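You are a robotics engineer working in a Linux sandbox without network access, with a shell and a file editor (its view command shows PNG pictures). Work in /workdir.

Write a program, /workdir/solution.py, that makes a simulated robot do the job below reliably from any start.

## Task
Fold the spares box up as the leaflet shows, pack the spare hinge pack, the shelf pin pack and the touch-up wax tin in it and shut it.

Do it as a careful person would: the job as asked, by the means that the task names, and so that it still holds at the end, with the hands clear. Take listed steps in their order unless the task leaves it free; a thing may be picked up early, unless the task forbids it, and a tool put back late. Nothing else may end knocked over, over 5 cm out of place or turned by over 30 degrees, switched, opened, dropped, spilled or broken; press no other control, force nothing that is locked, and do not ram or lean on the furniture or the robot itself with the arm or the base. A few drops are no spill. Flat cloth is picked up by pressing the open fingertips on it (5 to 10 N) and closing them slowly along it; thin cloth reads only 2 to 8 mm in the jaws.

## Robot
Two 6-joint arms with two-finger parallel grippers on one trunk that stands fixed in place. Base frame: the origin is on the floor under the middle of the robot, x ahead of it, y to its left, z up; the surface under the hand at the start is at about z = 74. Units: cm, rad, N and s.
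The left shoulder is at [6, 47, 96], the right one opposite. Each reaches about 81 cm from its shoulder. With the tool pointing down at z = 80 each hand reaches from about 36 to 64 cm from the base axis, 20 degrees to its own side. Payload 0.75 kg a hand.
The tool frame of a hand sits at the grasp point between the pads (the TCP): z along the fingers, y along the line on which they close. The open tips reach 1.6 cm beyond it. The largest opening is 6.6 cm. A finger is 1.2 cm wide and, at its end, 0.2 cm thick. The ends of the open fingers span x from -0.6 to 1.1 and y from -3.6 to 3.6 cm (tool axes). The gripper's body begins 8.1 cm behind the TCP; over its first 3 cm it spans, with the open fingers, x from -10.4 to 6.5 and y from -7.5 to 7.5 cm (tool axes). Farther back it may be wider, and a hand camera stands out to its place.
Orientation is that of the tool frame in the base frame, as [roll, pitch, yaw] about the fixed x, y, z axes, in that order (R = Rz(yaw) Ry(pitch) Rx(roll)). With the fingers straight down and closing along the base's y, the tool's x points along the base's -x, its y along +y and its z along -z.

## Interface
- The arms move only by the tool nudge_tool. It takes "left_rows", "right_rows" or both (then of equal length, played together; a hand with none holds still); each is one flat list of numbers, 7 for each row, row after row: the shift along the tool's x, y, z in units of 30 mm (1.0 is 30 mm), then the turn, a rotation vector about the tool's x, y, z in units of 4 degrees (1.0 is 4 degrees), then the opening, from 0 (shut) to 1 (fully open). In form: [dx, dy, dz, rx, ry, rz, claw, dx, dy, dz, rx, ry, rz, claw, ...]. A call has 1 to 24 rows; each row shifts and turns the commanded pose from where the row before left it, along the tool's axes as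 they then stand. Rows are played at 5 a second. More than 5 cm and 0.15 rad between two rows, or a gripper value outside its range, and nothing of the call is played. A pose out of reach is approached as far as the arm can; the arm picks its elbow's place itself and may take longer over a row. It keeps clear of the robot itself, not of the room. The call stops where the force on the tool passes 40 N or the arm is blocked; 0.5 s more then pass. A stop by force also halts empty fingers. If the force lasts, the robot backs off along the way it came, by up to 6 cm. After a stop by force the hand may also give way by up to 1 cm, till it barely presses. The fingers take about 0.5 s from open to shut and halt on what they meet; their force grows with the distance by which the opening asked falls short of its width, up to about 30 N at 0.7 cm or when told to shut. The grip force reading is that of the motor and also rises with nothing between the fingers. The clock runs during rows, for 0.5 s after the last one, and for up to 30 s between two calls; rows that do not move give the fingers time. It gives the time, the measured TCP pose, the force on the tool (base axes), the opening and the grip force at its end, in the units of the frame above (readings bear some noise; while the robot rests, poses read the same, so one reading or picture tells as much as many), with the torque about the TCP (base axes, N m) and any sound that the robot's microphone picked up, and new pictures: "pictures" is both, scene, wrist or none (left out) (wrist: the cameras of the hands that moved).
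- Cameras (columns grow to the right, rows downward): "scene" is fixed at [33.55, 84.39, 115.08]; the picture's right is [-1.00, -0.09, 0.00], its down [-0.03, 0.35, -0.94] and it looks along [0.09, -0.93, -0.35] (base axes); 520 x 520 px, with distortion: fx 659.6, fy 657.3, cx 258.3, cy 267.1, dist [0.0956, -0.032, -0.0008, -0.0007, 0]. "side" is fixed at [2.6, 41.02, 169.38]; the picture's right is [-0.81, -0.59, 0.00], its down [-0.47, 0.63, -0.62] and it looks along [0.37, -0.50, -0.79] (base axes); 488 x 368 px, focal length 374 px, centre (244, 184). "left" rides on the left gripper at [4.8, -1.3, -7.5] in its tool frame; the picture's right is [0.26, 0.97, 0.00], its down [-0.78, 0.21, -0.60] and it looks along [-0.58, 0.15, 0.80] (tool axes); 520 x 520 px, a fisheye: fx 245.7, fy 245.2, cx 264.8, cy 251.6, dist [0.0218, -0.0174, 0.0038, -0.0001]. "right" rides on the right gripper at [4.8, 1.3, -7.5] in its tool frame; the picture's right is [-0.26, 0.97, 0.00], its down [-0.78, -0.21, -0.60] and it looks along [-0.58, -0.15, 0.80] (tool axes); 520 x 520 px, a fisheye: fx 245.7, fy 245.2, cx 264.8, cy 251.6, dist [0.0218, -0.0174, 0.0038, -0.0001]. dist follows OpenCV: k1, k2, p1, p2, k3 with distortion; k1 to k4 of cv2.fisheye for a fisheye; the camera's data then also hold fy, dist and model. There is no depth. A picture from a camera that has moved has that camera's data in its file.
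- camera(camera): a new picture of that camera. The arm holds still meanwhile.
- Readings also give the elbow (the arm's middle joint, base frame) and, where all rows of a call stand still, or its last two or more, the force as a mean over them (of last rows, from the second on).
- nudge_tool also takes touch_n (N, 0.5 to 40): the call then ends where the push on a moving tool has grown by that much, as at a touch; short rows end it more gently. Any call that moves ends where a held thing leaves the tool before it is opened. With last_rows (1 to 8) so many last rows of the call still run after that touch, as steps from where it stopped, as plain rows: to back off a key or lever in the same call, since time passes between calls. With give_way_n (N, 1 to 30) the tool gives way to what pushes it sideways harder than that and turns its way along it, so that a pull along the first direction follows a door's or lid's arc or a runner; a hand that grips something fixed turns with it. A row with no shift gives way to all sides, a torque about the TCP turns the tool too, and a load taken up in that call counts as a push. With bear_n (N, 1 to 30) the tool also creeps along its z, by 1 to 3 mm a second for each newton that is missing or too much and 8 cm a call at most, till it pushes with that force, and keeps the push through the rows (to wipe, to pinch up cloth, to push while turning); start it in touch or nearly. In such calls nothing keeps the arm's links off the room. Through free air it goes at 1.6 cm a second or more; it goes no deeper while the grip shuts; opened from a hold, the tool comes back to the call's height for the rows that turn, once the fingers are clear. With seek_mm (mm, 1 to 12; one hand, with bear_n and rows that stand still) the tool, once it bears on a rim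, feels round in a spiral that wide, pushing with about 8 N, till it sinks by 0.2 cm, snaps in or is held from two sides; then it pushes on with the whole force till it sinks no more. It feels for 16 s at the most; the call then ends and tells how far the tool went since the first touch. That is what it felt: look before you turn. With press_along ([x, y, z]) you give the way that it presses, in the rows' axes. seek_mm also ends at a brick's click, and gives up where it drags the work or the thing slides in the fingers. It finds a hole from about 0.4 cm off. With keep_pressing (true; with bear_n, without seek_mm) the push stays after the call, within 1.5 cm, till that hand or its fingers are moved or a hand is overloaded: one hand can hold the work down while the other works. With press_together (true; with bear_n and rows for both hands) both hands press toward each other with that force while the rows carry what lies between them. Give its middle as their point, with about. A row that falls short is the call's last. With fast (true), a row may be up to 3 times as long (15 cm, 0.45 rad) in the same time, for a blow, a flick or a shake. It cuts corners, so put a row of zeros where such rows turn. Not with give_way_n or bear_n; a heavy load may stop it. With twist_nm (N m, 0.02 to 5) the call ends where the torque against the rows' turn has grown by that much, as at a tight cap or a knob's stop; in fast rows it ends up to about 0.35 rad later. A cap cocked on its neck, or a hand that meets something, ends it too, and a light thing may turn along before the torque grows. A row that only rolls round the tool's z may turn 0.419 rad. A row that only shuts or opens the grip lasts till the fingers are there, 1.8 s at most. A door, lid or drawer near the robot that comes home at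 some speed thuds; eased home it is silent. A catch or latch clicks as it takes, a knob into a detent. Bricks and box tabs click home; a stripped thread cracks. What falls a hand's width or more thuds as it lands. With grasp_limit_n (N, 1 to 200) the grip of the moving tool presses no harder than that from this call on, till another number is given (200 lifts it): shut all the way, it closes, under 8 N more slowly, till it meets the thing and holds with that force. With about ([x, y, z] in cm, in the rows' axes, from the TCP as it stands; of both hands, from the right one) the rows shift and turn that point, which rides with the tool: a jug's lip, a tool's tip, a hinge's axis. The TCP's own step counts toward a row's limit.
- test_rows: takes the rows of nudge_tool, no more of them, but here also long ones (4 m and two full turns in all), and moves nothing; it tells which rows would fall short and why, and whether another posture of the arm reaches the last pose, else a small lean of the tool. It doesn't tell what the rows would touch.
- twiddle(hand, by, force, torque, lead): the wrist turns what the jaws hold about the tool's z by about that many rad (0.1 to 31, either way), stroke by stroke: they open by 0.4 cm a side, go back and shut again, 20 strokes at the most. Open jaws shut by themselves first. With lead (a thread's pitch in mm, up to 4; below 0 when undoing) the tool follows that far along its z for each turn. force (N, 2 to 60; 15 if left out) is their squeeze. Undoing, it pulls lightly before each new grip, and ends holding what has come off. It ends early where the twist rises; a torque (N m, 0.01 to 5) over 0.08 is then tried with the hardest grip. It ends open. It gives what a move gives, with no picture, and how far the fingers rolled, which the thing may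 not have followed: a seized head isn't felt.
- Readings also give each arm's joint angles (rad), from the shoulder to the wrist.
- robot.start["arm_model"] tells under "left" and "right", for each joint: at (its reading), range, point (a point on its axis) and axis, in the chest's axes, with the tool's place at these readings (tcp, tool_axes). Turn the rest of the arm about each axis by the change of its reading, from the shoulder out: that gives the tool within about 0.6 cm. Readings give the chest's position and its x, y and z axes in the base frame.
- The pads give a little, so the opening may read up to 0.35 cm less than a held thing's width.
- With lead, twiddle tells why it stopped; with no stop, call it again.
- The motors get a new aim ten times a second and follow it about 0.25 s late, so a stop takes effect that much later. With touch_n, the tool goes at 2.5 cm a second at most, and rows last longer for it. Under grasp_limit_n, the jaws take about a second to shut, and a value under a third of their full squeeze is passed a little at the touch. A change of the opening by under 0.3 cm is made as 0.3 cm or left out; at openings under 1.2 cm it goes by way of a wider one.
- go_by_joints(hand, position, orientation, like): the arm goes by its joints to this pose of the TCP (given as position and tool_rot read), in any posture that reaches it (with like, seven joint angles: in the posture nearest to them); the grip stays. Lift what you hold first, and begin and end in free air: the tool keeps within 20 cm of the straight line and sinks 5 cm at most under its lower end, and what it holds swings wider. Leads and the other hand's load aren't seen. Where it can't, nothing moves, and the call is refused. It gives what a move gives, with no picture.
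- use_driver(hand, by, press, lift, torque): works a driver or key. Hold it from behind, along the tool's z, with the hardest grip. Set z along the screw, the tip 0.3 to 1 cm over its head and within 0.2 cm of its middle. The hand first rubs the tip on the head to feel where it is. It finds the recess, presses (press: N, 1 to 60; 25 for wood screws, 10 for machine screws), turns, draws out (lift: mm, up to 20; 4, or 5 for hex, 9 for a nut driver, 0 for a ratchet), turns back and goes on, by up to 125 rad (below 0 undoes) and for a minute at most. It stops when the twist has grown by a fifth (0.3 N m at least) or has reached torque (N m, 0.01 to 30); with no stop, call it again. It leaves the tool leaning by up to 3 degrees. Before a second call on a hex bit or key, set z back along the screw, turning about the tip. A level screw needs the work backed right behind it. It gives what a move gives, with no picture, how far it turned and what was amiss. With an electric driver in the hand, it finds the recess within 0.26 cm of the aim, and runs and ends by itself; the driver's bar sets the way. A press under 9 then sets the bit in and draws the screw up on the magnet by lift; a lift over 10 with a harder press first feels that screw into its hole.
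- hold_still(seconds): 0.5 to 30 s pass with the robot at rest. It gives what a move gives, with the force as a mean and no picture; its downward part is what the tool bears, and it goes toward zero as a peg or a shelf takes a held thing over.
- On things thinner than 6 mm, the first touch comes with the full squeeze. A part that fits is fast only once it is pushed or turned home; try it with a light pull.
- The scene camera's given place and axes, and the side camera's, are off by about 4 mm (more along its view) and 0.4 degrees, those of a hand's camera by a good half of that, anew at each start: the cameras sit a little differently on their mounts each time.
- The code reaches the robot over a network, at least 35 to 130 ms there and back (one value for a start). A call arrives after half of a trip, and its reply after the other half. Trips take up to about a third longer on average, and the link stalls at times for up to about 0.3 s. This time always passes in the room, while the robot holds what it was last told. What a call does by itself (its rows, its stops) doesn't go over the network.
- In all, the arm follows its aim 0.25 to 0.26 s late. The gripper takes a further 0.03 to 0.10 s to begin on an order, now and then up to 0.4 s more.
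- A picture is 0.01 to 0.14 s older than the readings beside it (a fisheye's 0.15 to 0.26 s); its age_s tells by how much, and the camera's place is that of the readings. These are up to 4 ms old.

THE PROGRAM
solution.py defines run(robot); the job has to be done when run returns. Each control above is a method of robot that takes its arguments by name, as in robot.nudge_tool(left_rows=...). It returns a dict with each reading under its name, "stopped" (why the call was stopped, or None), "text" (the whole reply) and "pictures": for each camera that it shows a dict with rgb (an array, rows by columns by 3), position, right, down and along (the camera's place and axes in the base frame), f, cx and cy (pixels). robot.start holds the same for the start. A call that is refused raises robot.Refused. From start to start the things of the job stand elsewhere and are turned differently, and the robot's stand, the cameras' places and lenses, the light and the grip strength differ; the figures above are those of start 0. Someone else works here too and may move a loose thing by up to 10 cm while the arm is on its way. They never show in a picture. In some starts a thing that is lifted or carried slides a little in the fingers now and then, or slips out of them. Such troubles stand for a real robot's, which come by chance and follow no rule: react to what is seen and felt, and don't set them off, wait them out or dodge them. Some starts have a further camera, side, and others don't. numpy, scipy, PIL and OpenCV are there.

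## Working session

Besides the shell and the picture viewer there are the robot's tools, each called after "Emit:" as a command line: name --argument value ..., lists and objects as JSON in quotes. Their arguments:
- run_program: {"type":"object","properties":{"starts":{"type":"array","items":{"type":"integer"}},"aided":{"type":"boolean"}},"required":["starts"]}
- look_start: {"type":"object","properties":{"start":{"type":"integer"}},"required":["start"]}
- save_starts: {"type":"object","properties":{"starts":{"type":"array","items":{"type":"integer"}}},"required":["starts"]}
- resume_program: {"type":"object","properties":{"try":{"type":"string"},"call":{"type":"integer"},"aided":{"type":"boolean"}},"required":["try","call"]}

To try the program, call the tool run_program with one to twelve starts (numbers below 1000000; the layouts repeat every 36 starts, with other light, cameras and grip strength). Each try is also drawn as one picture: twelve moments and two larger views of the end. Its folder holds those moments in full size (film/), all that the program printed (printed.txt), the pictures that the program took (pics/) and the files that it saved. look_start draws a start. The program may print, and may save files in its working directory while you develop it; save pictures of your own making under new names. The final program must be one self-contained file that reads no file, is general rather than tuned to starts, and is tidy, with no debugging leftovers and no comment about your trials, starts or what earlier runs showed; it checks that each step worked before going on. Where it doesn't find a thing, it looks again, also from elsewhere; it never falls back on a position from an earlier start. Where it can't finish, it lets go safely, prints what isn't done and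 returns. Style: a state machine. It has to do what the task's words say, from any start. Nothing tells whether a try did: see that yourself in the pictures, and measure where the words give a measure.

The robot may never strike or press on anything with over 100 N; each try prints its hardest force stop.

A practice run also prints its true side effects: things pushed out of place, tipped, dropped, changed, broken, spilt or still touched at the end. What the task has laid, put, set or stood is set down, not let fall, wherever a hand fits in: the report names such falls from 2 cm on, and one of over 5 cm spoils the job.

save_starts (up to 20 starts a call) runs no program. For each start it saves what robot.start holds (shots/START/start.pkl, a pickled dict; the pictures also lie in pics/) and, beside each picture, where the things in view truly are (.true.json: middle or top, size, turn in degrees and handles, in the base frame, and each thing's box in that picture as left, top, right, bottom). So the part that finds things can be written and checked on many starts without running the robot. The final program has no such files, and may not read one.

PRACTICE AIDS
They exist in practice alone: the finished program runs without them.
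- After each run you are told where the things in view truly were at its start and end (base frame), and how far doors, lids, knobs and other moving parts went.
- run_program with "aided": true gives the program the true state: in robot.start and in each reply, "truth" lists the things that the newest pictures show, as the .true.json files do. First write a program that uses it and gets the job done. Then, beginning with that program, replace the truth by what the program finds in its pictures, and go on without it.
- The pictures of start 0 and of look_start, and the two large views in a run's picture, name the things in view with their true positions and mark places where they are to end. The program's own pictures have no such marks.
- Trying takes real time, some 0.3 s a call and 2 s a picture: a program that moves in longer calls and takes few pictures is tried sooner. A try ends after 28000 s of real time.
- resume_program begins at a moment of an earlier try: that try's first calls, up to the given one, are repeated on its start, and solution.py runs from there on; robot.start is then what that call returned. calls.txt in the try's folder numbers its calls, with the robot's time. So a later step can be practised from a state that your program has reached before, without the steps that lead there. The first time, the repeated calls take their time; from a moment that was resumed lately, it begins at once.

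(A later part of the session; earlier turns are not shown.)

```bash
cd /workdir && cat src/e_moves.py
```

```text
# ---------------------------------------------------------------------------------- moves
# Each move takes the box as last seen and a hand, and begins and ends in free air. `end` is -1 for
# the hand that works from the front wall's end of the box and 1 for the one at the lid's end.

def raised(pose, height):
    """The pose with its tips at this height over the table."""
    return pose._replace(p=np.array([*pose.p[:2], TABLE + height]))


def press(box, hand, end, v, lean, force=18., u=0., z=CARD):
    """Puts the shut fingertips on the card and keeps pressing. It ends in touch."""
    def at(height):
        return box.hand(u, v, height + .6 * sin(lean), (0, -end), lean)

    hand.go(at(z + 8))
    hand.go(at(z + 1), step=1.5, rest=0)
    hand.go(at(z), step=.3, rest=0)
    hand.bear(-force * Z)


def clamp(box, hand, end, u, v, lean):
    """Grips a standing side at its foot and keeps pressing it on the table. It ends in touch."""
    def at(height, w):
        return box.hand(9.65 * u, v, height + .6 * sin(lean), (0, -end), lean, w)

    hand.go(at(8, 4.5))
    hand.go(at(1.2, 4.5), step=1.5, rest=0)
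    hand.go(at(.8, 4.5), at(.8, 0), grasp_limit_n=200)
    hand.go(at(CARD, 0), step=.3, rest=0)
    hand.bear(-16 * Z)


def let_go(hand):
    """Ends a press or a clamp."""
    hand.bear(0 * Z)
    if hand.width > .1:
        hand.grip(3)
    hand.shift(9 * Z, step=1.5, rest=0)


def waypoints(box, place):
    far = max(np.linalg.norm((place - box.place)[:2]) / 1.2, abs(place[2] - box.place[2]) / 3, 1)
    return [box.moved(box.place + t * (place - box.place)) for t in span(0, 1, 1 / far)]


def drag(box, hand, place, end, v, lean):
    """Shifts the flat blank under the fingertips; this can't turn it."""
    press(box, hand, end, v, lean, 10)
    way = np.array([*(place - box.place)[:2], 0])
    hand.load = -10 * Z + 3 * unit(way)
    hand.shift(way, step=.7, rest=2)
    hand.bear(0 * Z)
    hand.shift(9 * Z, step=1.5, rest=0)


def slide(box, hand, place, u, v, camera, lean):
    """Takes a standing wall by its faces and slides the box to a place."""
    hand.go(box.hand(u, v, 9, camera, lean, 4.5))
    hand.go(box.hand(u, v, 3, camera, lean, 4.5), step=1.2, rest=0)
    hand.grip(0, rest=2, grasp_limit_n=200)
    hand.play([stop.hand(u, v, 3, camera, lean) for stop in waypoints(box, place)], rest=2)
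    hand.grip(3.5)
    hand.shift(6 * Z, step=1.5, rest=0)


def prise(box, hand, name, camera, along=0.):
    """Pins the card beside a crease with one finger, and prises the panel up with the other."""
    cut, rest = Section(box, name, camera, along), box[name]
    edge = cut.length * cos(rest) + CARD / 2 * sin(rest)
    above = cut.hand(cut.at(1.5, 8), 0, OPEN)
    hand.go(above)
    hand.go(*(cut.hand(cut.at(edge + .55, z), -6, OPEN, 1) for z in (8, 1.5)), step=1.2, rest=0)
    hand.go(cut.hand(cut.at(edge + .55, .7), -6, OPEN, 1), step=.4)
    hand.settle(cut.out, .2)
    hand.go(*(cut.hand(cut.at(edge + x, z), -6, OPEN, 1) for x, z in ((.55, -.1), (-.2, 0))), step=.25, rest=2)
    pivot = cut.at((hand.pose.p - cut.origin) @ cut.out - OPEN / 2, .2)
    hand.relax()
    hand.load = -28 * Z
    hand.play([cut.hand(pivot, -2.4, OPEN, -1)] * 5
              + [cut.hand(pivot, roll, OPEN - .1, -1)._replace(w=w) for roll, w in
                 ((-2.4, 6.2), (-2.4, 6.2), (-2, 5.8), (-1.5, 5.8), (0, 5.4), (2, 5.4))], rest=0, grasp_limit_n=10)
    w = hand.width
    hand.play([cut.hand(pivot, roll, w, -1)._replace(w=0) for roll in span(2, 52, 4.2)], rest=0)
    if hand.width > 2.5 and hand.squeeze > 3:
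        hand.play([cut.hand(pivot, roll, w, -1)._replace(w=hand.width - .6) for roll in span(52, 19, 6)], rest=0)
        hand.relax()
        hand.play([hand.aim] * 2 + [hand.aim._replace(w=OPEN)] * 2, rest=0)
    hand.relax()
    hand.shift(2 * Z, step=.6, rest=0)
    hand.go(above, step=1.5, rest=0)


def fold_over(box, hand, name, camera, along, lean, top, dwell):
    """Leads a raised panel over with one pad, far past upright, since the card springs back."""
    cut, rest, w = Section(box, name, camera, along), box[name], 6.5
    R, radius = box.hand(0, 0, 0, camera, lean).R, cut.length - 1.3

    def at(angle, clear=0.):
        x, z = radius * cos(angle), CARD / 2 + radius * sin(angle) - CARD / 2 * cos(angle)
        if angle <= 90:
            x = cut.length * cos(angle)
            z = max(.7, cut.length * sin(angle) - np.interp(angle, (30, 90), (2, 1.2)))
        return Pose(cut.at(x + CARD / 2 * sin(angle) + clear - w / 2, z), R, w)

    hand.go(raised(at(rest, .9), 8))
    hand.go(at(rest, .9), step=1.2, rest=0)
    hand.go(at(rest), step=.4, rest=0)
    hand.play([at(angle) for angle in span(rest, 95, 5)], rest=0)
    hand.load = 5 * cut.way(205)
    hand.play([at(angle) for angle in span(95, top - 12, 5)], rest=0)
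    hand.load = 4 * cut.way(top + 90)
    hand.play([at(angle) for angle in span(top - 12, top, 3)], rest=2)
    hand.settle(cut.way(top + 90), .15, 0)
    hand.wait(dwell)
    hand.relax()
    hand.play([at(angle) for angle in span(top, min(75, top - 70), 7)], rest=0)
    hand.go(raised(hand.aim, 8), rest=0)


def sweep_ear(box, hand, name, lean, top):
    """Sweeps an ear of a standing side into the box with the back of the shut fingers."""
    u, v = np.sign(PANELS[name].crease[:2])

    def at(angle):
        clear = 1.15 * abs(cos(angle)) + 1.2 * abs(sin(angle)) + CARD / 2
        return box.hand(u * (9.65 - 3.8 * sin(angle) + clear * cos(angle)),
                        v * (8.32 + 3.8 * cos(angle) + clear * sin(angle)), 3.3, (0, -v), lean)

    angle = box[name] - 20
    hand.go(raised(at(angle), 8))
    hand.go(at(angle), step=1.2, rest=0)
    for goal in (max(100, angle + 10), top):
        hand.load = 3 * box.way(-u * cos(goal - 15), -v * sin(goal - 15))
        hand.play([at(a) for a in span(angle, goal, 6)])
        angle = goal
    hand.wait(15)
    hand.relax()
    hand.play([at(a) for a in span(top, 60, 8)], rest=0)
    hand.go(raised(hand.aim, 8), rest=0)


def wall_section(box):
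    """The front wall's crease, its points at a radius and angle, and where the inner wall ends."""
    cut = Section(box, "front wall", (-1, 0))
    _, v, z = box.local(box.folded(np.array([[0, -19.55, CARD / 2]])))[0]
    return cut, lambda radius, angle: cut.at(0, CARD / 2) + radius * cut.way(angle), (-8.65 - v, z)


def lift_front_wall(box, hand):
    """Takes the raised inner wall by its faces and swings the front wall up by it."""
    cut, arc, _ = wall_section(box)

    def at(angle, w, clear=0.):
        slope = np.interp(angle, (0, 75), (50, 100))
        return cut.hand(arc(6, angle) + (3.1 + clear) * cut.way(slope), slope - 90, w)

    hand.go(at(0, OPEN, 6))
    hand.go(at(0, OPEN), step=.8, rest=0)
    hand.go(at(0, 0), rest=4, grasp_limit_n=200)
    hand.play([at(angle, 0) for angle in span(0, 75, 4)])
    hand.wait(2)
    hand.play([at(angle, 0) for angle in span(75, 40, 5)], rest=0)
    hand.go(at(40, 5), at(40, 5, 4), step=1., rest=0)


def break_wall_top(box, hand):
    """Grips the wall deep by its faces and rolls the wrist, which breaks its stiff top crease."""
    cut, arc, (x, z) = wall_section(box)
    slowly = dict(step=.7, angle=4, rest=0, grasp_limit_n=200)
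    hand.go(cut.hand(cut.at(x + .1, z + 2), -20, 5))
    hand.go(*(cut.hand(arc(4.6, a), roll, w) for a, roll, w in
              ((42, -20, 4), (42, -20, 2), (45, -20, 0), (45, -19, 0))), **slowly)
    hand.go(cut.hand(arc(4.8, 35), 0), cut.hand(arc(5, 25), 20), **slowly)
    hand.load = -3 * Z
    hand.go(cut.hand(arc(5.1, 17), 35), cut.hand(arc(5.1, 15), 48), **slowly)
    hand.wait(8)
    hand.relax()
    hand.go(cut.hand(arc(5.3, 26), 15), cut.hand(arc(5.5, 28), 15, 5), **slowly)
    hand.go(cut.hand(cut.at(7.2, 2.2), 0, OPEN, 1), cut.hand(cut.at(7.2, 10), 0, OPEN, 1), step=1., rest=0)


def roll_wall_over(box, hand):
    """Leads the front wall up with the outer finger and the inner wall down with the inner one."""
    cut, arc, _ = wall_section(box)
    slowly = dict(step=.7, angle=4, rest=0, grasp_limit_n=200)
    hand.go(cut.hand(cut.at(7.2, 10), 0, OPEN, 1))
    hand.go(cut.hand(cut.at(7.2, 2.2), 0, OPEN, 1), cut.hand(cut.at(6, 1.8), -25, OPEN, 1), **slowly)
    hand.go(*(cut.hand(arc(4.7, a) + CARD / 2 * cut.way(a - 90), np.interp(a, (30, 85), (-25, -40)), OPEN, 1)
              for a in (25, 45, 60, 75, 88)), **slowly)
    for x, z, roll, w, less, load in ((.2, 4.8, -40, 4.2, 0, 0), (.14, 4.8, -20, 3.8, 0, 0),
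                                      (.14, 4.6, 0, 3.4, .1, 2), (.2, 2.5, 0, 3.3, 0, 2), (.2, .75, 0, 3.3, 0, 0),
                                      (.14, .75, 0, 2.4, .3, 0), (.14, .75, 0, 1, 1, 0)):
        hand.load = -load * Z
        hand.go(cut.hand(cut.at(x, z), roll, w, 1)._replace(w=w - less), **slowly)
    hand.grip(0, rest=3)
    hand.grip(2.5)
    hand.shift(8 * Z, step=1., rest=0)


def lock_wall(box, hand, height, roll):
    """Squeezes the doubled wall and rocks it, so that its tabs click into their slots."""
    cut = Section(box, "front wall", (-1, 0))
    hand.go(cut.hand(cut.at(-.35, 9), 0, 5))
    hand.go(cut.hand(cut.at(-.35, height), 0, 5), step=1., rest=0)
    hand.grip(0, rest=3, grasp_limit_n=200)
    hand.go(cut.hand(hand.aim.p, roll), angle=2, rest=2)
    hand.go(cut.hand(hand.aim.p, 0), angle=2)
    hand.grip(3)
    hand.shift(7 * Z, step=1.2, rest=0)


def lid_section(box):
    """The back wall's crease, and where the lid ends as a radius and an angle about it."""
    _, v, z = box.local(box.folded(np.array([[0, 30.2, CARD / 2]])))[0] - (0, 8.65, CARD / 2)
    return Section(box, "back wall", (-1, 0)), np.hypot(v, z), np.degrees(np.arctan2(z, v))


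def on_flap_faces(cut, radius, angle, slope, w=0., out=2.2):
    """The jaws across the flap, which leaves the lid's end (at a radius and angle) at a slope."""
    return cut.hand(cut.at(0, CARD / 2) + radius * cut.way(angle) + out * cut.way(slope), slope - 90, w)


def take_flap(box, hand, slope):
    """Grips the flap by its faces. It ends in touch."""
    def at(w, out):
        return on_flap_faces(*lid_section(box), slope, w, out)

    hand.go(at(OPEN, 9))
    hand.go(at(OPEN, 3.1), step=.8)
    hand.go(at(1.5, 3.1), rest=3, grasp_limit_n=200)
    hand.go(at(1.5, 2.2), step=.4)
    hand.grip(0, rest=3)


def raise_back_wall(box, hand):
    """Stands the back wall and the lid up, then lays them back so that the lid can be worked."""
    cut, first = lid_section(box)[0], max(50, box["flap"])
    take_flap(box, hand, first)
    arc = [on_flap_faces(cut, 21.62, angle, np.interp(angle, (0, 92), (first, 80)))
           for angle in np.linspace(0, 92, 32)]
    hand.play(arc, rest=2)
    hand.wait(2)
    hand.play(arc[::-1])
    hand.wait(15)
    hand.go(*(on_flap_faces(cut, 21.62, 0, first, 3, out) for out in (2.2, 8)), step=1., rest=0)


def crease_lid(box, hand):
    """Lifts the lid off the pinned back wall, so that it stays far enough up to get under it."""
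    cut, rest, flap = Section(box, "lid", (-1, 0)), box["lid"], box["flap"]
    take_flap(box, hand, rest + flap)

    def at(angle, w=0., out=2.2):
        return on_flap_faces(cut, 16.32, angle, min(angle + flap, 112), w, out)

    hand.play([at(angle) for angle in span(rest, 58, 3)])
    hand.wait(8)
    hand.play([at(angle) for angle in span(58, 25, 4)])
    hand.go(at(25, 5), at(25, 5, 8), rest=0)


def stand_lid_up(box, hand):
    """Gets under the lid's end and swings it upright."""
    cut, radius, rest = lid_section(box)
    x, z = max(radius * cos(rest), 17), np.clip(radius * sin(rest) - 2.5, .45, 4)
    lean, first, reach = min(62, 46 + 5 * z), np.degrees(np.arctan2(z, x - 1)), np.hypot(z, x - 1)

    def at(angle):
        r = np.interp(angle, (first, first + 12, 65), (reach, reach - 2, 14))
        return cut.hand(cut.at(0, CARD / 2) + r * cut.way(angle) + .2 * cut.way(angle - 90),
                        -np.interp(angle, (first, first + 12, 50, 90), (lean, 66, 66, 50)))

    hand.go(cut.hand(cut.at(x + 3.5, z + 10), -lean))
    hand.go(cut.hand(cut.at(x + 3.5, z), -lean), cut.hand(cut.at(x - 1, z), -lean), step=1.2)
    hand.play([at(angle) for angle in span(first, 89, 3)], rest=2)


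def astride_fold(box, gap, w=6.5):
    """Open jaws on the fold between back wall and lid, with the lid `gap` degrees from shut.

    The upper finger brings the lid down and the lower one keeps the back wall upright.
    """
    cut, lean = lid_section(box)[0], np.interp(gap, (0, 22, 90), (22, 35, 50))
    radius = min(5.8, (6.5 * cos(lean) - CARD / 2) / max(cos(gap), .1)) if gap > 22 else \
        (6.5 * cos(lean) - CARD / 2) / cos(gap)
    return cut.hand(cut.at(0, 5.44) + radius * cut.way(180 - gap) + CARD / 2 * cut.way(90 - gap), -lean, w, -1)


def lid_gap(box):
    """By how many degrees the lid is short of level."""
    return 180 - box["back wall"] - box["lid"]


def bring_lid_over(box, hand, gap):
    """Brings the lid over till it is `gap` degrees from shut. It ends in touch."""
    upright = astride_fold(box, 90)
    if box["back wall"] < 50:
        stand_lid_up(box, hand)
        hand.go(astride_fold(box, 90, 0), upright, step=1.)
    else:
        hand.go(upright._replace(p=upright.p + box.way(0, 5, 6)))
        hand.go(upright, step=1.)
    hand.play([astride_fold(box, g) for g in span(90, gap, 3.5)], rest=3)


def on_flap(box, gap, flap, radius):
    """Shut fingers with their upper corner on the flap, at a radius from its crease."""
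    cut = lid_section(box)[0]
    p = cut.at(0, 5.44) + 16.32 * cut.way(180 - gap) + radius * cut.way(180 - gap + flap)
    p = p + CARD / 2 * cut.way(90 - gap + flap) - box.way(0, .4, .4)
    return box.hand(*box.local(p), (0, 1), 45)


def press_home(box, hand, deeper=0.):
    """Presses the lid's end down flush with the walls, and holds it there till the creases take it."""
    def at(z):
        return box.hand(0, -5.8, z + .6 * sin(30), (0, 1), 30)

    hand.go(at(14))
    hand.go(at(9), step=1.5, rest=0)
    hand.go(at(5.45 - deeper), step=.4)
    hand.settle(Z, .15)
    hand.wait(20)
    hand.relax()
    hand.go(at(14), step=1.2, rest=0)


def tuck_reach(box, hand):
    """The poses that the hand at the front needs for tucking the flap in."""
    hand.go(*(on_flap(box, *pose) for pose in ((28, 20, 4), (26, 108, 3.1), (10, 108, 1.6))))
```

```bash
cd /workdir && cat src/f_bench.py
```

```text
# ---------------------------------------------------------------------------------- the bench

EYE = np.array([4.8, 0, -9.1])      # about where a hand's camera is, in tool axes from the tips
REACH = 59.                         # from shoulder to wrist, with the elbow still well bent
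HOME = np.array([38., -4, 0])       # where the box is within easy reach of both hands
WALL, COVER = ("front wall", "wall top", "inner wall"), ("back wall", "lid", "flap")
NOTHING = np.zeros((0, 3))
WALL_GRIPS = {"front wall": (0, -8.33, ((-1, 0), (1, 0))),
              "near side": (-9.65, 0, ((0, 1), (0, -1))), "far side": (9.65, 0, ((0, 1), (0, -1)))}


class Act:
    """A move with the hand that is to make it."""

    def __init__(self, move, hand, *details):
        self.move, self.hand, self.details = move, hand, details

    def creases(self):
        """The creases that the move works."""
        if self.move in (lift_front_wall, break_wall_top, roll_wall_over):
            return WALL
        if self.move in (raise_back_wall, crease_lid, bring_lid_over):
            return COVER
        return [detail for detail in self.details if isinstance(detail, str)]

    def poses(self, box):
        ghost = Ghost()
        self.move(box, ghost, *self.details)
        return ghost.poses


Plan = namedtuple("Plan", "cost carrier in_the_way")


def peering(eye, target, camera):
    """The open hand with its camera at `eye`, pointing at the target."""
    R = axes(np.subtract(target, eye), camera)
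    return Pose(eye - R @ EYE, R, OPEN)


class Bench:
    """What is on the table, and how to get about, look at things and find room to work."""

    def __init__(self, robot):
        self.rig = Rig(robot)
        self.tracker = Tracker(self.rig.hands)
        self.items = items()
        self.solids, self.edge, self.bare = [PLATFORM], None, None
        self.views = {}         # each hand's newest picture
        self.holders = set()    # the hands that are holding the box
        self.packed = set()

    @property
    def box(self):
        return self.tracker.box

    @property
    def loose(self):
        return [item for item in self.items if item.centre is not None and item not in self.packed]

    def hand(self, end):
        """The hand on the side of the front wall (-1) or of the lid (1)."""
        return self.rig.hands[0 if end * self.tracker.flip > 0 else 1]

    def other(self, hand):
        return self.rig.hands[hand is self.rig.hands[0]]

    # ------------------------------------------------------------------ getting about

    def relief(self, without=None):
        """A function that gives the height of the highest thing near each of some points."""
        points = np.vstack([self.box.cloud()] + [item.points() for item in self.items
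                                                 if item.centre is not None and item is not without])
        heights = np.full((200, 200), TABLE, np.float32)

        def cells(at):
            return tuple(np.clip(np.rint(at[:, :2] + (50, 100)), 0, 199).astype(int).T)

        np.maximum.at(heights, cells(points), points[:, 2])
        heights = cv2.dilate(heights, cv2.getStructuringElement(cv2.MORPH_ELLIPSE, (7, 7)))
        return lambda at: heights[cells(at)]

    def clearance(self, hand, points):
        """By how much these points of a hand keep off the furniture and the other hand."""
        other = self.other(hand)
        elbow, wrist = other.forward(other.angles + other.offset)[2][2:4]
        body = np.vstack([hand_points([other.pose]), np.linspace(elbow, wrist, 10)])
        return min(cKDTree(body).query(points)[0].min() - 3,
                   *(solid.gap(points)[0] - .8 for solid in self.solids))

    def route(self, hand, goal, item=None, cargo=NOTHING):
        """A path through free air to above the goal, as low as the things on the table allow."""
        start, relief = hand.aim, self.relief(item)
        ways = [[start, goal]]
        for x, z in ((34, 0), (28, 0), (34, 90), (28, 98)):
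            stops = [pose._replace(p=np.array([x, pose.p[1], max(z, start.p[2], goal.p[2])]))
                     for pose in (start, goal)]
            ways += [[start, stops[0], stops[1], goal],
                     [start, stops[0], stops[0]._replace(R=goal.R), goal],
                     [start, stops[1]._replace(R=start.R), stops[1], goal]]
        best = min(-.7, self.clearance(hand, hand_points([start])) - .5), None
        for stops in ways:
            try:
                path = [start] + [pose for a, b in zip(stops, stops[1:]) for pose in hand.sweep(a, b)]
            except Fault:
                continue
            clouds = [np.vstack([hand_points([pose]), pose.p + cargo @ pose.R.T]) for pose in path]
            heights = maximum_filter1d([pose.p[2] + (relief(cloud) + 1.2 - cloud[:, 2]).max()
                                        for pose, cloud in zip(path, clouds)], 3)
            rises = [max(0, height - pose.p[2]) * Z for height, pose in zip(heights, path)]
            path = [pose._replace(p=pose.p + rise) for pose, rise in zip(path, rises)]
            if all(hand.inverse(pose) is not None for pose in path):
                clear = self.clearance(hand, np.vstack([c + r for c, r in zip(clouds, rises)][1:]))
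                best = max(best, (clear, path), key=lambda way: way[0])
                if clear > 0:
                    break
        if best[1] is None:
            raise Fault(f"no free way for the {hand.name} hand to {np.round(goal.p)}")
        return best[1]

    def travel(self, hand, goal):
        if strides(hand.aim, goal, .3, 1) > 1 or hand.aim.w != goal.w:
            hand.play(self.route(hand, goal) + [goal], rest=0)

    def park(self, hand):
        if hand not in self.holders:
            side = np.sign(hand.shoulder[1])
            self.travel(hand, Pose(np.array([30, 40 * side, 96]), axes(-Z, -X), OPEN))

    def free(self, hand):
        """Lets go of the card and draws the hand back into free air."""
        hand.relax()
        points = hand_points([hand.pose])
        with suppress(Fault):
            if (points[:, 2] - self.relief()(points)).min() < 2 or hand.width > .1 and hand.squeeze > 3:
                hand.grip(min(OPEN, hand.width + 2 * (hand.width > .1)), rest=3)
                hand.shift(7 * unit(Z - hand.aim.R[:, 2]), step=1.)
        with suppress(Fault):
            hand.anchor()

    # ------------------------------------------------------------------ looking

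    def picture(self, hand):
        aim = hand.aim
        hand.play([aim], rest=2)
        if strides(hand.pose, aim, .8, 3) > 1:
            hand.anchor()
            hand.go(aim, rest=3)
        picture = self.rig.robot.camera(camera=hand.name)["pictures"][hand.name]
        self.views[hand] = View(hand, picture, hand in self.views and self.views[hand].tones)
        return self.views[hand]

    def vantages(self, hand, target, distance, tilts):
        """Poses in free air from which the hand's camera sees the target, each with its joints' way there."""
        box, relief, now = self.box, self.relief(), hand.angles + hand.offset
        for tilt in tilts:
            for bearing in range(0, 360, 60) if tilt else [0]:
                eye = target + distance * box.way(sin(tilt) * sin(bearing), sin(tilt) * cos(bearing), cos(tilt))
                for camera in ((-1, 0), (0, 1), (0, -1), (1, 0)):
                    pose = peering(eye, target, box.way(*camera))
                    q, points = hand.inverse(pose), hand_points([pose])
                    if (q is not None and q[4] > .4 and abs(q[5]) < 2.6 and self.clearance(hand, points) > 1
                            and (points[:, 2] - relief(points)).min() > 1.5):
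                        yield pose, np.abs(q - now).sum()

    def tour(self, hand, ranked, count):
        """Takes pictures from the first few of these poses that differ well from each other."""
        been = []
        for pose in ranked:
            if len(been) < count and all(strides(pose, old, 8, 50) > 1 for old in been):
                try:
                    path = self.route(hand, pose)
                except Fault:
                    continue
                been.append(pose)
                hand.play(path + [pose], rest=0)
                yield self.picture(hand)

    def knows(self, names):
        return all(self.tracker.doubt(name) < SURE for name in names)

    def look(self, hand, *names, here=True):
        """Finds the box's place and the angles of these creases; from elsewhere if need be."""
        if here and self.tracker.see(self.picture(hand)) and self.knows(names):
            return
        box = self.box
        rim = box.rim()[0][np.isin(SHAPE.panel, [0, *map(NAMES.index, names)])]
        target = (2 * rim[-len(rim) // 3:].mean(0) + box.origin) / 3 if names else box.at(0, 0, 3)
        for hand in [hand] + [self.other(hand)] * (not self.holders):
            self.park(self.other(hand))
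            for distance in (23, 33):
                options = [(self.tracker.worth(self.views[hand].imagined(pose), names) - .5 * way, pose)
                           for pose, way in self.vantages(hand, target, distance, (0, 20, 40))]
                options.sort(key=lambda option: -option[0])
                for view in self.tour(hand, [pose for _, pose in options], 2):
                    if self.tracker.see(view, 13) and self.knows(names):
                        return
        raise Fault("can't make out the " + (" and the ".join(names) or "box"))

    def perform(self, act):
        """Goes to where a move begins, makes sure of the box's place from there, and makes it."""
        self.park(self.other(act.hand))
        self.travel(act.hand, act.poses(self.box)[0])
        if not self.tracker.see(self.picture(act.hand)):
            self.look(act.hand, here=False)
        if self.slack([act], self.box)[0] < -1:
            raise Fault("the box has been moved")
        self.travel(act.hand, act.poses(self.box)[0])
        box = self.box
        self.tracker.loosen(.25 if self.holders else .5, {})
        try:
            act.move(box, act.hand, *act.details)
        except Fault:
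            self.tracker.loosen(1, dict.fromkeys(act.creases(), 20))
            raise

    @contextmanager
    def holding(self, act):
        """One hand holds the box down meanwhile."""
        self.perform(act)
        self.holders.add(act.hand)
        yield
        lifted = act.hand.aim._replace(p=act.hand.aim.p + 9 * Z)
        if self.clearance(act.hand, hand_points([act.hand.aim, lifted])) < 1:
            self.park(self.other(act.hand))
        let_go(act.hand)
        self.holders.remove(act.hand)

    # ------------------------------------------------------------------ finding room

    def traces(self, acts, box, stops=()):
        """The points that the box and the hands pass, and those of them that need the table."""
        hands = [hand_points(poses[::max(1, len(poses) // 14)] + poses[-1:])
                 for poses in (act.poses(box) for act in acts)]
        hands = np.vstack(hands + [NOTHING])
        feet = [place.at(u, v) for place in (box, *stops) for u in (-7, 7) for v in (-8, 14)]
        return (np.vstack([hands, *(place.cloud()[::2] for place in (box, *stops))]),
                np.vstack([hands[hands[:, 2] < TABLE + .7], feet]))

    def slack(self, acts, box, shifts=np.zeros((1, 3)), stops=()):
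        """For each shift of the box, how many cm of room and reach these acts have to spare."""
        points, low = self.traces(acts, box, stops)
        spare = [solid.gap(points, shifts) - 1.1 for solid in self.solids] + [self.edge.gap(low, shifts) - 1]
        for act in acts:
            hand = act.hand
            wrists = np.array([pose.p - hand.hand * pose.R[:, 2] for pose in act.poses(box)]) - hand.shoulder
            spare.append(REACH - np.linalg.norm(wrists + shifts[:, None], axis=2).max(1))
        return np.min(spare, 0)

    def feasible(self, acts, box):
        """Whether the joints' ranges allow these acts."""
        angles = [act.hand.inverse(pose) for act in acts for pose in act.poses(box)[::3]]
        return all(q is not None and q[4] > .2 for q in angles)

    def in_the_way(self, acts, box, stops=()):
        points = self.traces(acts, box, stops)[0]
        return {item for item in self.loose if item.solid().gap(points)[0] < 1.2}

    def carriers(self, place):
        """The acts that might take the box to a place."""
        box = self.box
        walls = [name for name in WALL_GRIPS if 75 < box[name] < 105]
        if "front wall" in walls:
            walls = ["front wall"]
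        for lean in (0, 20):
            for end in (-1, 1):
                for u, v, cameras in map(WALL_GRIPS.get, walls):
                    for camera in cameras:
                        yield Act(slide, self.hand(end), place, u, v, camera, lean)
        if not walls:
            for v, lean in ((6, 12), (6, 28), (0, 20), (12, 20), (-6, 20), (18, 20)):
                for end in (-1, 1):
                    yield Act(drag, self.hand(end), place, end, v, lean)

    def plan(self, acts):
        """The cheapest way to get room for these acts: where to take the box and what to put aside."""
        box = self.box
        best = Plan(np.inf, None, set())
        spare = self.slack(acts, box)[0]
        if spare > -.8 and self.feasible(acts, box):
            blocking = self.in_the_way(acts, box)
            best = Plan(8 * len(blocking) + 40 * max(0, -spare), None, blocking)
            if best.cost == 0:
                return best
        turnable = any(75 < box[name] < 105 for name in WALL_GRIPS)
        shifts = np.array([(x, y, 0) for x in np.arange(27, 52, .75) for y in np.arange(-28, 22, 2.)])
        options = []
        for yaw in np.arange(-36, 37, 4.) if turnable else box.place[2:]:
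            turned = box.moved([0, 0, yaw])
            places, spare = shifts + (0, 0, yaw), self.slack(acts, turned, shifts)
            points = self.traces(acts, turned)[0]
            costs = (2 + 4 * np.maximum(0, 1.5 - spare) + 40 * np.maximum(0, -spare)
                     + sum(8 * (item.solid().gap(points, shifts) < 2) for item in self.loose)
                     + .1 * np.linalg.norm((places - box.place) * (1, 1, .3), axis=1)
                     + .15 * np.linalg.norm((places - HOME * (1, box.flip, 1)) * (1, 1, .5), axis=1))
            options += [(cost, place) for cost, place, fits in zip(costs, places, spare > -.8) if fits]
        for cost, place in sorted(options, key=lambda option: option[0])[:120:2]:
            if cost < best.cost and self.feasible(acts, box.moved(place)):
                stops = waypoints(box, place)[::-3]
                carrier = next((act for act in self.carriers(place)
                                if self.slack([act], box, stops=stops)[0] > min(0, self.slack([], box)[0]) - .4
                                and self.feasible([act], box)), None)
                if carrier:
                    there = self.in_the_way(acts, box.moved(place))
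                    underway = self.in_the_way([carrier], box, stops)
                    best = min(best, Plan(cost + 8 * len(underway - there), carrier, there | underway),
                               key=lambda plan: plan.cost)
        return best

    def arrange(self, *acts):
        """Puts the box where these acts can be done, and anything that is in the way aside."""
        for _ in range(6):
            plan = self.plan(acts)
            if plan.cost == np.inf:
                raise Fault("no room to work")
            for item in plan.in_the_way:
                self.put_aside(item)
            if not plan.carrier:
                return
            self.perform(plan.carrier)
            self.tracker.mean[PLACE] = plan.carrier.details[0]
            self.tracker.forget(PLACE, [2, 2, 6])
            self.look(plan.carrier.hand)
        raise Fault("the box won't go where there is room")

    # ------------------------------------------------------------------ the loose things

    def sweep_table(self, hand):
        """Pictures of the table from high up: the middle, the back, the front and the hand's own end."""
        side = np.sign(hand.shoulder[1])
        self.park(self.other(hand))
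        for eye, target in (((33, 8, 114), (39, 0)), ((35, 12, 114), (58, 0)), ((33, 14, 112), (24, 4)),
                            ((34, 38, 114), (37, 42)), ((38, 38, 114), (62, 38))):
            self.travel(hand, peering(np.array(eye) * (1, side, 1), (target[0], target[1] * side, TABLE), -X))
            yield self.picture(hand)

    def sight(self, item, view):
        """Whether the picture shows the item well enough to grasp it."""
        self.tracker.place_camera(view)
        item.error = np.inf
        item.spot(view)
        return item.error < .22

    def locate(self, item):
        """Finds an item: where it was last seen, else all over the table."""
        for _ in range(3):
            if item.centre is not None:
                hand = self.nearest(item)
                self.park(self.other(hand))
                for distance in (24, 34):
                    options = sorted(self.vantages(hand, item.centre, distance, (0, 20, 38)),
                                     key=lambda option: option[1] + 5 * option[0].R[2, 2])
                    before = item.centre
                    if any(self.sight(item, view) for view in self.tour(hand, [pose for pose, _ in options], 2)):
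                        return
                if item.error < np.inf and np.linalg.norm(item.centre - before) > 3:
                    continue
            item.error = np.inf
            for hand in self.rig.hands:
                for view in self.sweep_table(hand):
                    item.spot(view)
        raise Fault("can't find the " + item.name)

    def nearest(self, item):
        return min(self.rig.hands, key=lambda hand: np.linalg.norm(hand.shoulder - item.centre))

    def grasps(self, item, hand):
        """The poses in which the hand can take the item across its width, the most upright first."""
        others = [other.solid() for other in self.loose if other is not item]
        card = cKDTree(self.box.cloud())
        out = unit((item.centre - hand.shoulder) * (1, 1, 0))
        for lean in range(0, 41, 8):
            found = []
            for yaw in item.yaw + np.arange(0, 360, 30 if item.round else 180):
                along, across, _ = spin(Z, yaw).T
                fingers = (along * np.sign(along @ out) * sin(lean) + across * (across @ out) * sin(lean / 4)
                           - Z * cos(lean))
                height = max(.6, item.lying[2] - 2.2) + .6 * sin(lean)
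                pose = Pose(item.centre + height * Z, axes(fingers, along), OPEN)
                points, q = hand_points([pose]), hand.inverse(pose)
                if (q is not None and abs(q[5]) < 2.8 and self.clearance(hand, points) > 0
                        and np.linalg.norm(pose.p - hand.hand * pose.R[:, 2] - hand.shoulder) < REACH + .5):
                    room = min(card.query(points)[0].min() - .5, *(s.gap(points)[0] for s in others), 1)
                    found.append((abs(q[5]) - 4 * room, pose))
            if found:
                return [pose for _, pose in sorted(found, key=lambda option: option[0])]
        raise Fault("can't reach the " + item.name)

    def pick(self, item, hand):
        """Takes hold of an item, after a last look from right above it."""
        self.park(self.other(hand))
        for _ in range(4):
            aimed = self.grasps(item, hand)[0]
            self.travel(hand, aimed._replace(p=aimed.p - 9 * aimed.R[:, 2]))
            before = item.centre
            if not self.sight(item, self.picture(hand)) and (
                    item.error == np.inf or np.linalg.norm(item.centre - before) > 1):
                self.locate(item)
            elif item.error >= .22:
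                item.centre = before
                break
            elif np.linalg.norm(item.centre - before) < 1.5:
                break
        else:
            raise Fault(f"the {item.name} won't keep still")
        grasp = min(self.grasps(item, hand), key=lambda pose: strides(pose, aimed, 1, 1))
        hand.go(grasp._replace(p=grasp.p - (item.lying[2] + 1) * grasp.R[:, 2]))
        hand.settle(grasp.R[:, :2].T, .2)
        hand.go(grasp, step=.8)
        hand.grip(0, rest=4, grasp_limit_n=20)
        hand.relax()
        if not -.8 < hand.width - item.lying[1] < .5:
            raise Fault("missed the " + item.name)

    def carry(self, item, hand, goal):
        """Carries the held item low over the table and sets it down with the hand at `goal`."""
        start, width = hand.aim, hand.width
        cargo = (item.points() - start.p) @ start.R
        path = self.route(hand, goal, item, cargo)
        try:
            hand.play(path + glide(path[-1], [goal._replace(p=goal.p + Z)], 1.2), rest=1, carrying=True)
            hand.settle((X, Y), .2)
            hand.go(goal, step=.3, carrying=True)
        finally:
            shift = goal.R @ start.R.T
            item.centre = (hand.pose.p + shift @ (item.centre - start.p)) * (1, 1, 0) + TABLE * Z
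            item.yaw += np.degrees(turn_of(shift)[2])
        if hand.width < width - 1:
            raise Fault("lost the " + item.name)
        hand.grip(min(OPEN, width + 1), rest=3)
        hand.relax()
        hand.shift(-8 * goal.R[:, 2], step=1.2, rest=0)

    @contextmanager
    def in_hand(self, item, hand):
        """Picks an item up, and puts it back if it can't be set down as planned."""
        self.pick(item, hand)
        origin = hand.aim
        try:
            yield
        except Fault:
            if hand.squeeze > 3 and hand.width > item.lying[1] - 1:
                self.carry(item, hand, origin)
            raise

    def put_aside(self, item):
        """Sets an item down on bare table, out of the way of the box and within easy reach."""
        self.locate(item)
        hand = self.nearest(item)
        with self.in_hand(item, hand):
            self.carry(item, hand, self.free_spot(item, hand))

    def free_spot(self, item, hand):
        start = hand.aim
        taken = cKDTree(np.vstack([self.box.cloud(), *(o.points() for o in self.loose if o is not item)]))
        ring = np.array([(7 * cos(a), 7 * sin(a), 0) for a in range(0, 360, 30)])
        spots = [np.array([x, y * np.sign(hand.shoulder[1]), TABLE])
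                 for x in range(30, 56, 3) for y in range(24, 60, 3)]
        spots = [spot for spot in spots if (self.bare.query(spot + ring)[0] < 1).mean() > .85
                 and taken.query(spot)[0] > 9.5 and all(solid.gap(spot + ring + 6 * Z)[0] > 3 for solid in self.solids)]
        spots.sort(key=lambda spot: .15 * np.linalg.norm(spot - item.centre) - min(abs(spot[1]), 50))
        along = unit(start.R[:, 0] * (1, 1, 0))
        level = axes(start.R[:, 2] - np.cross(Z, along) * (np.cross(Z, along) @ start.R[:, 2]), along)
        for spot in spots:
            goal = Pose(spot + (start.p - item.centre), level, 0)
            if hand.inverse(goal) is not None and self.clearance(hand, hand_points([goal])) > 0:
                return goal
        raise Fault("nowhere to put the " + item.name)
```

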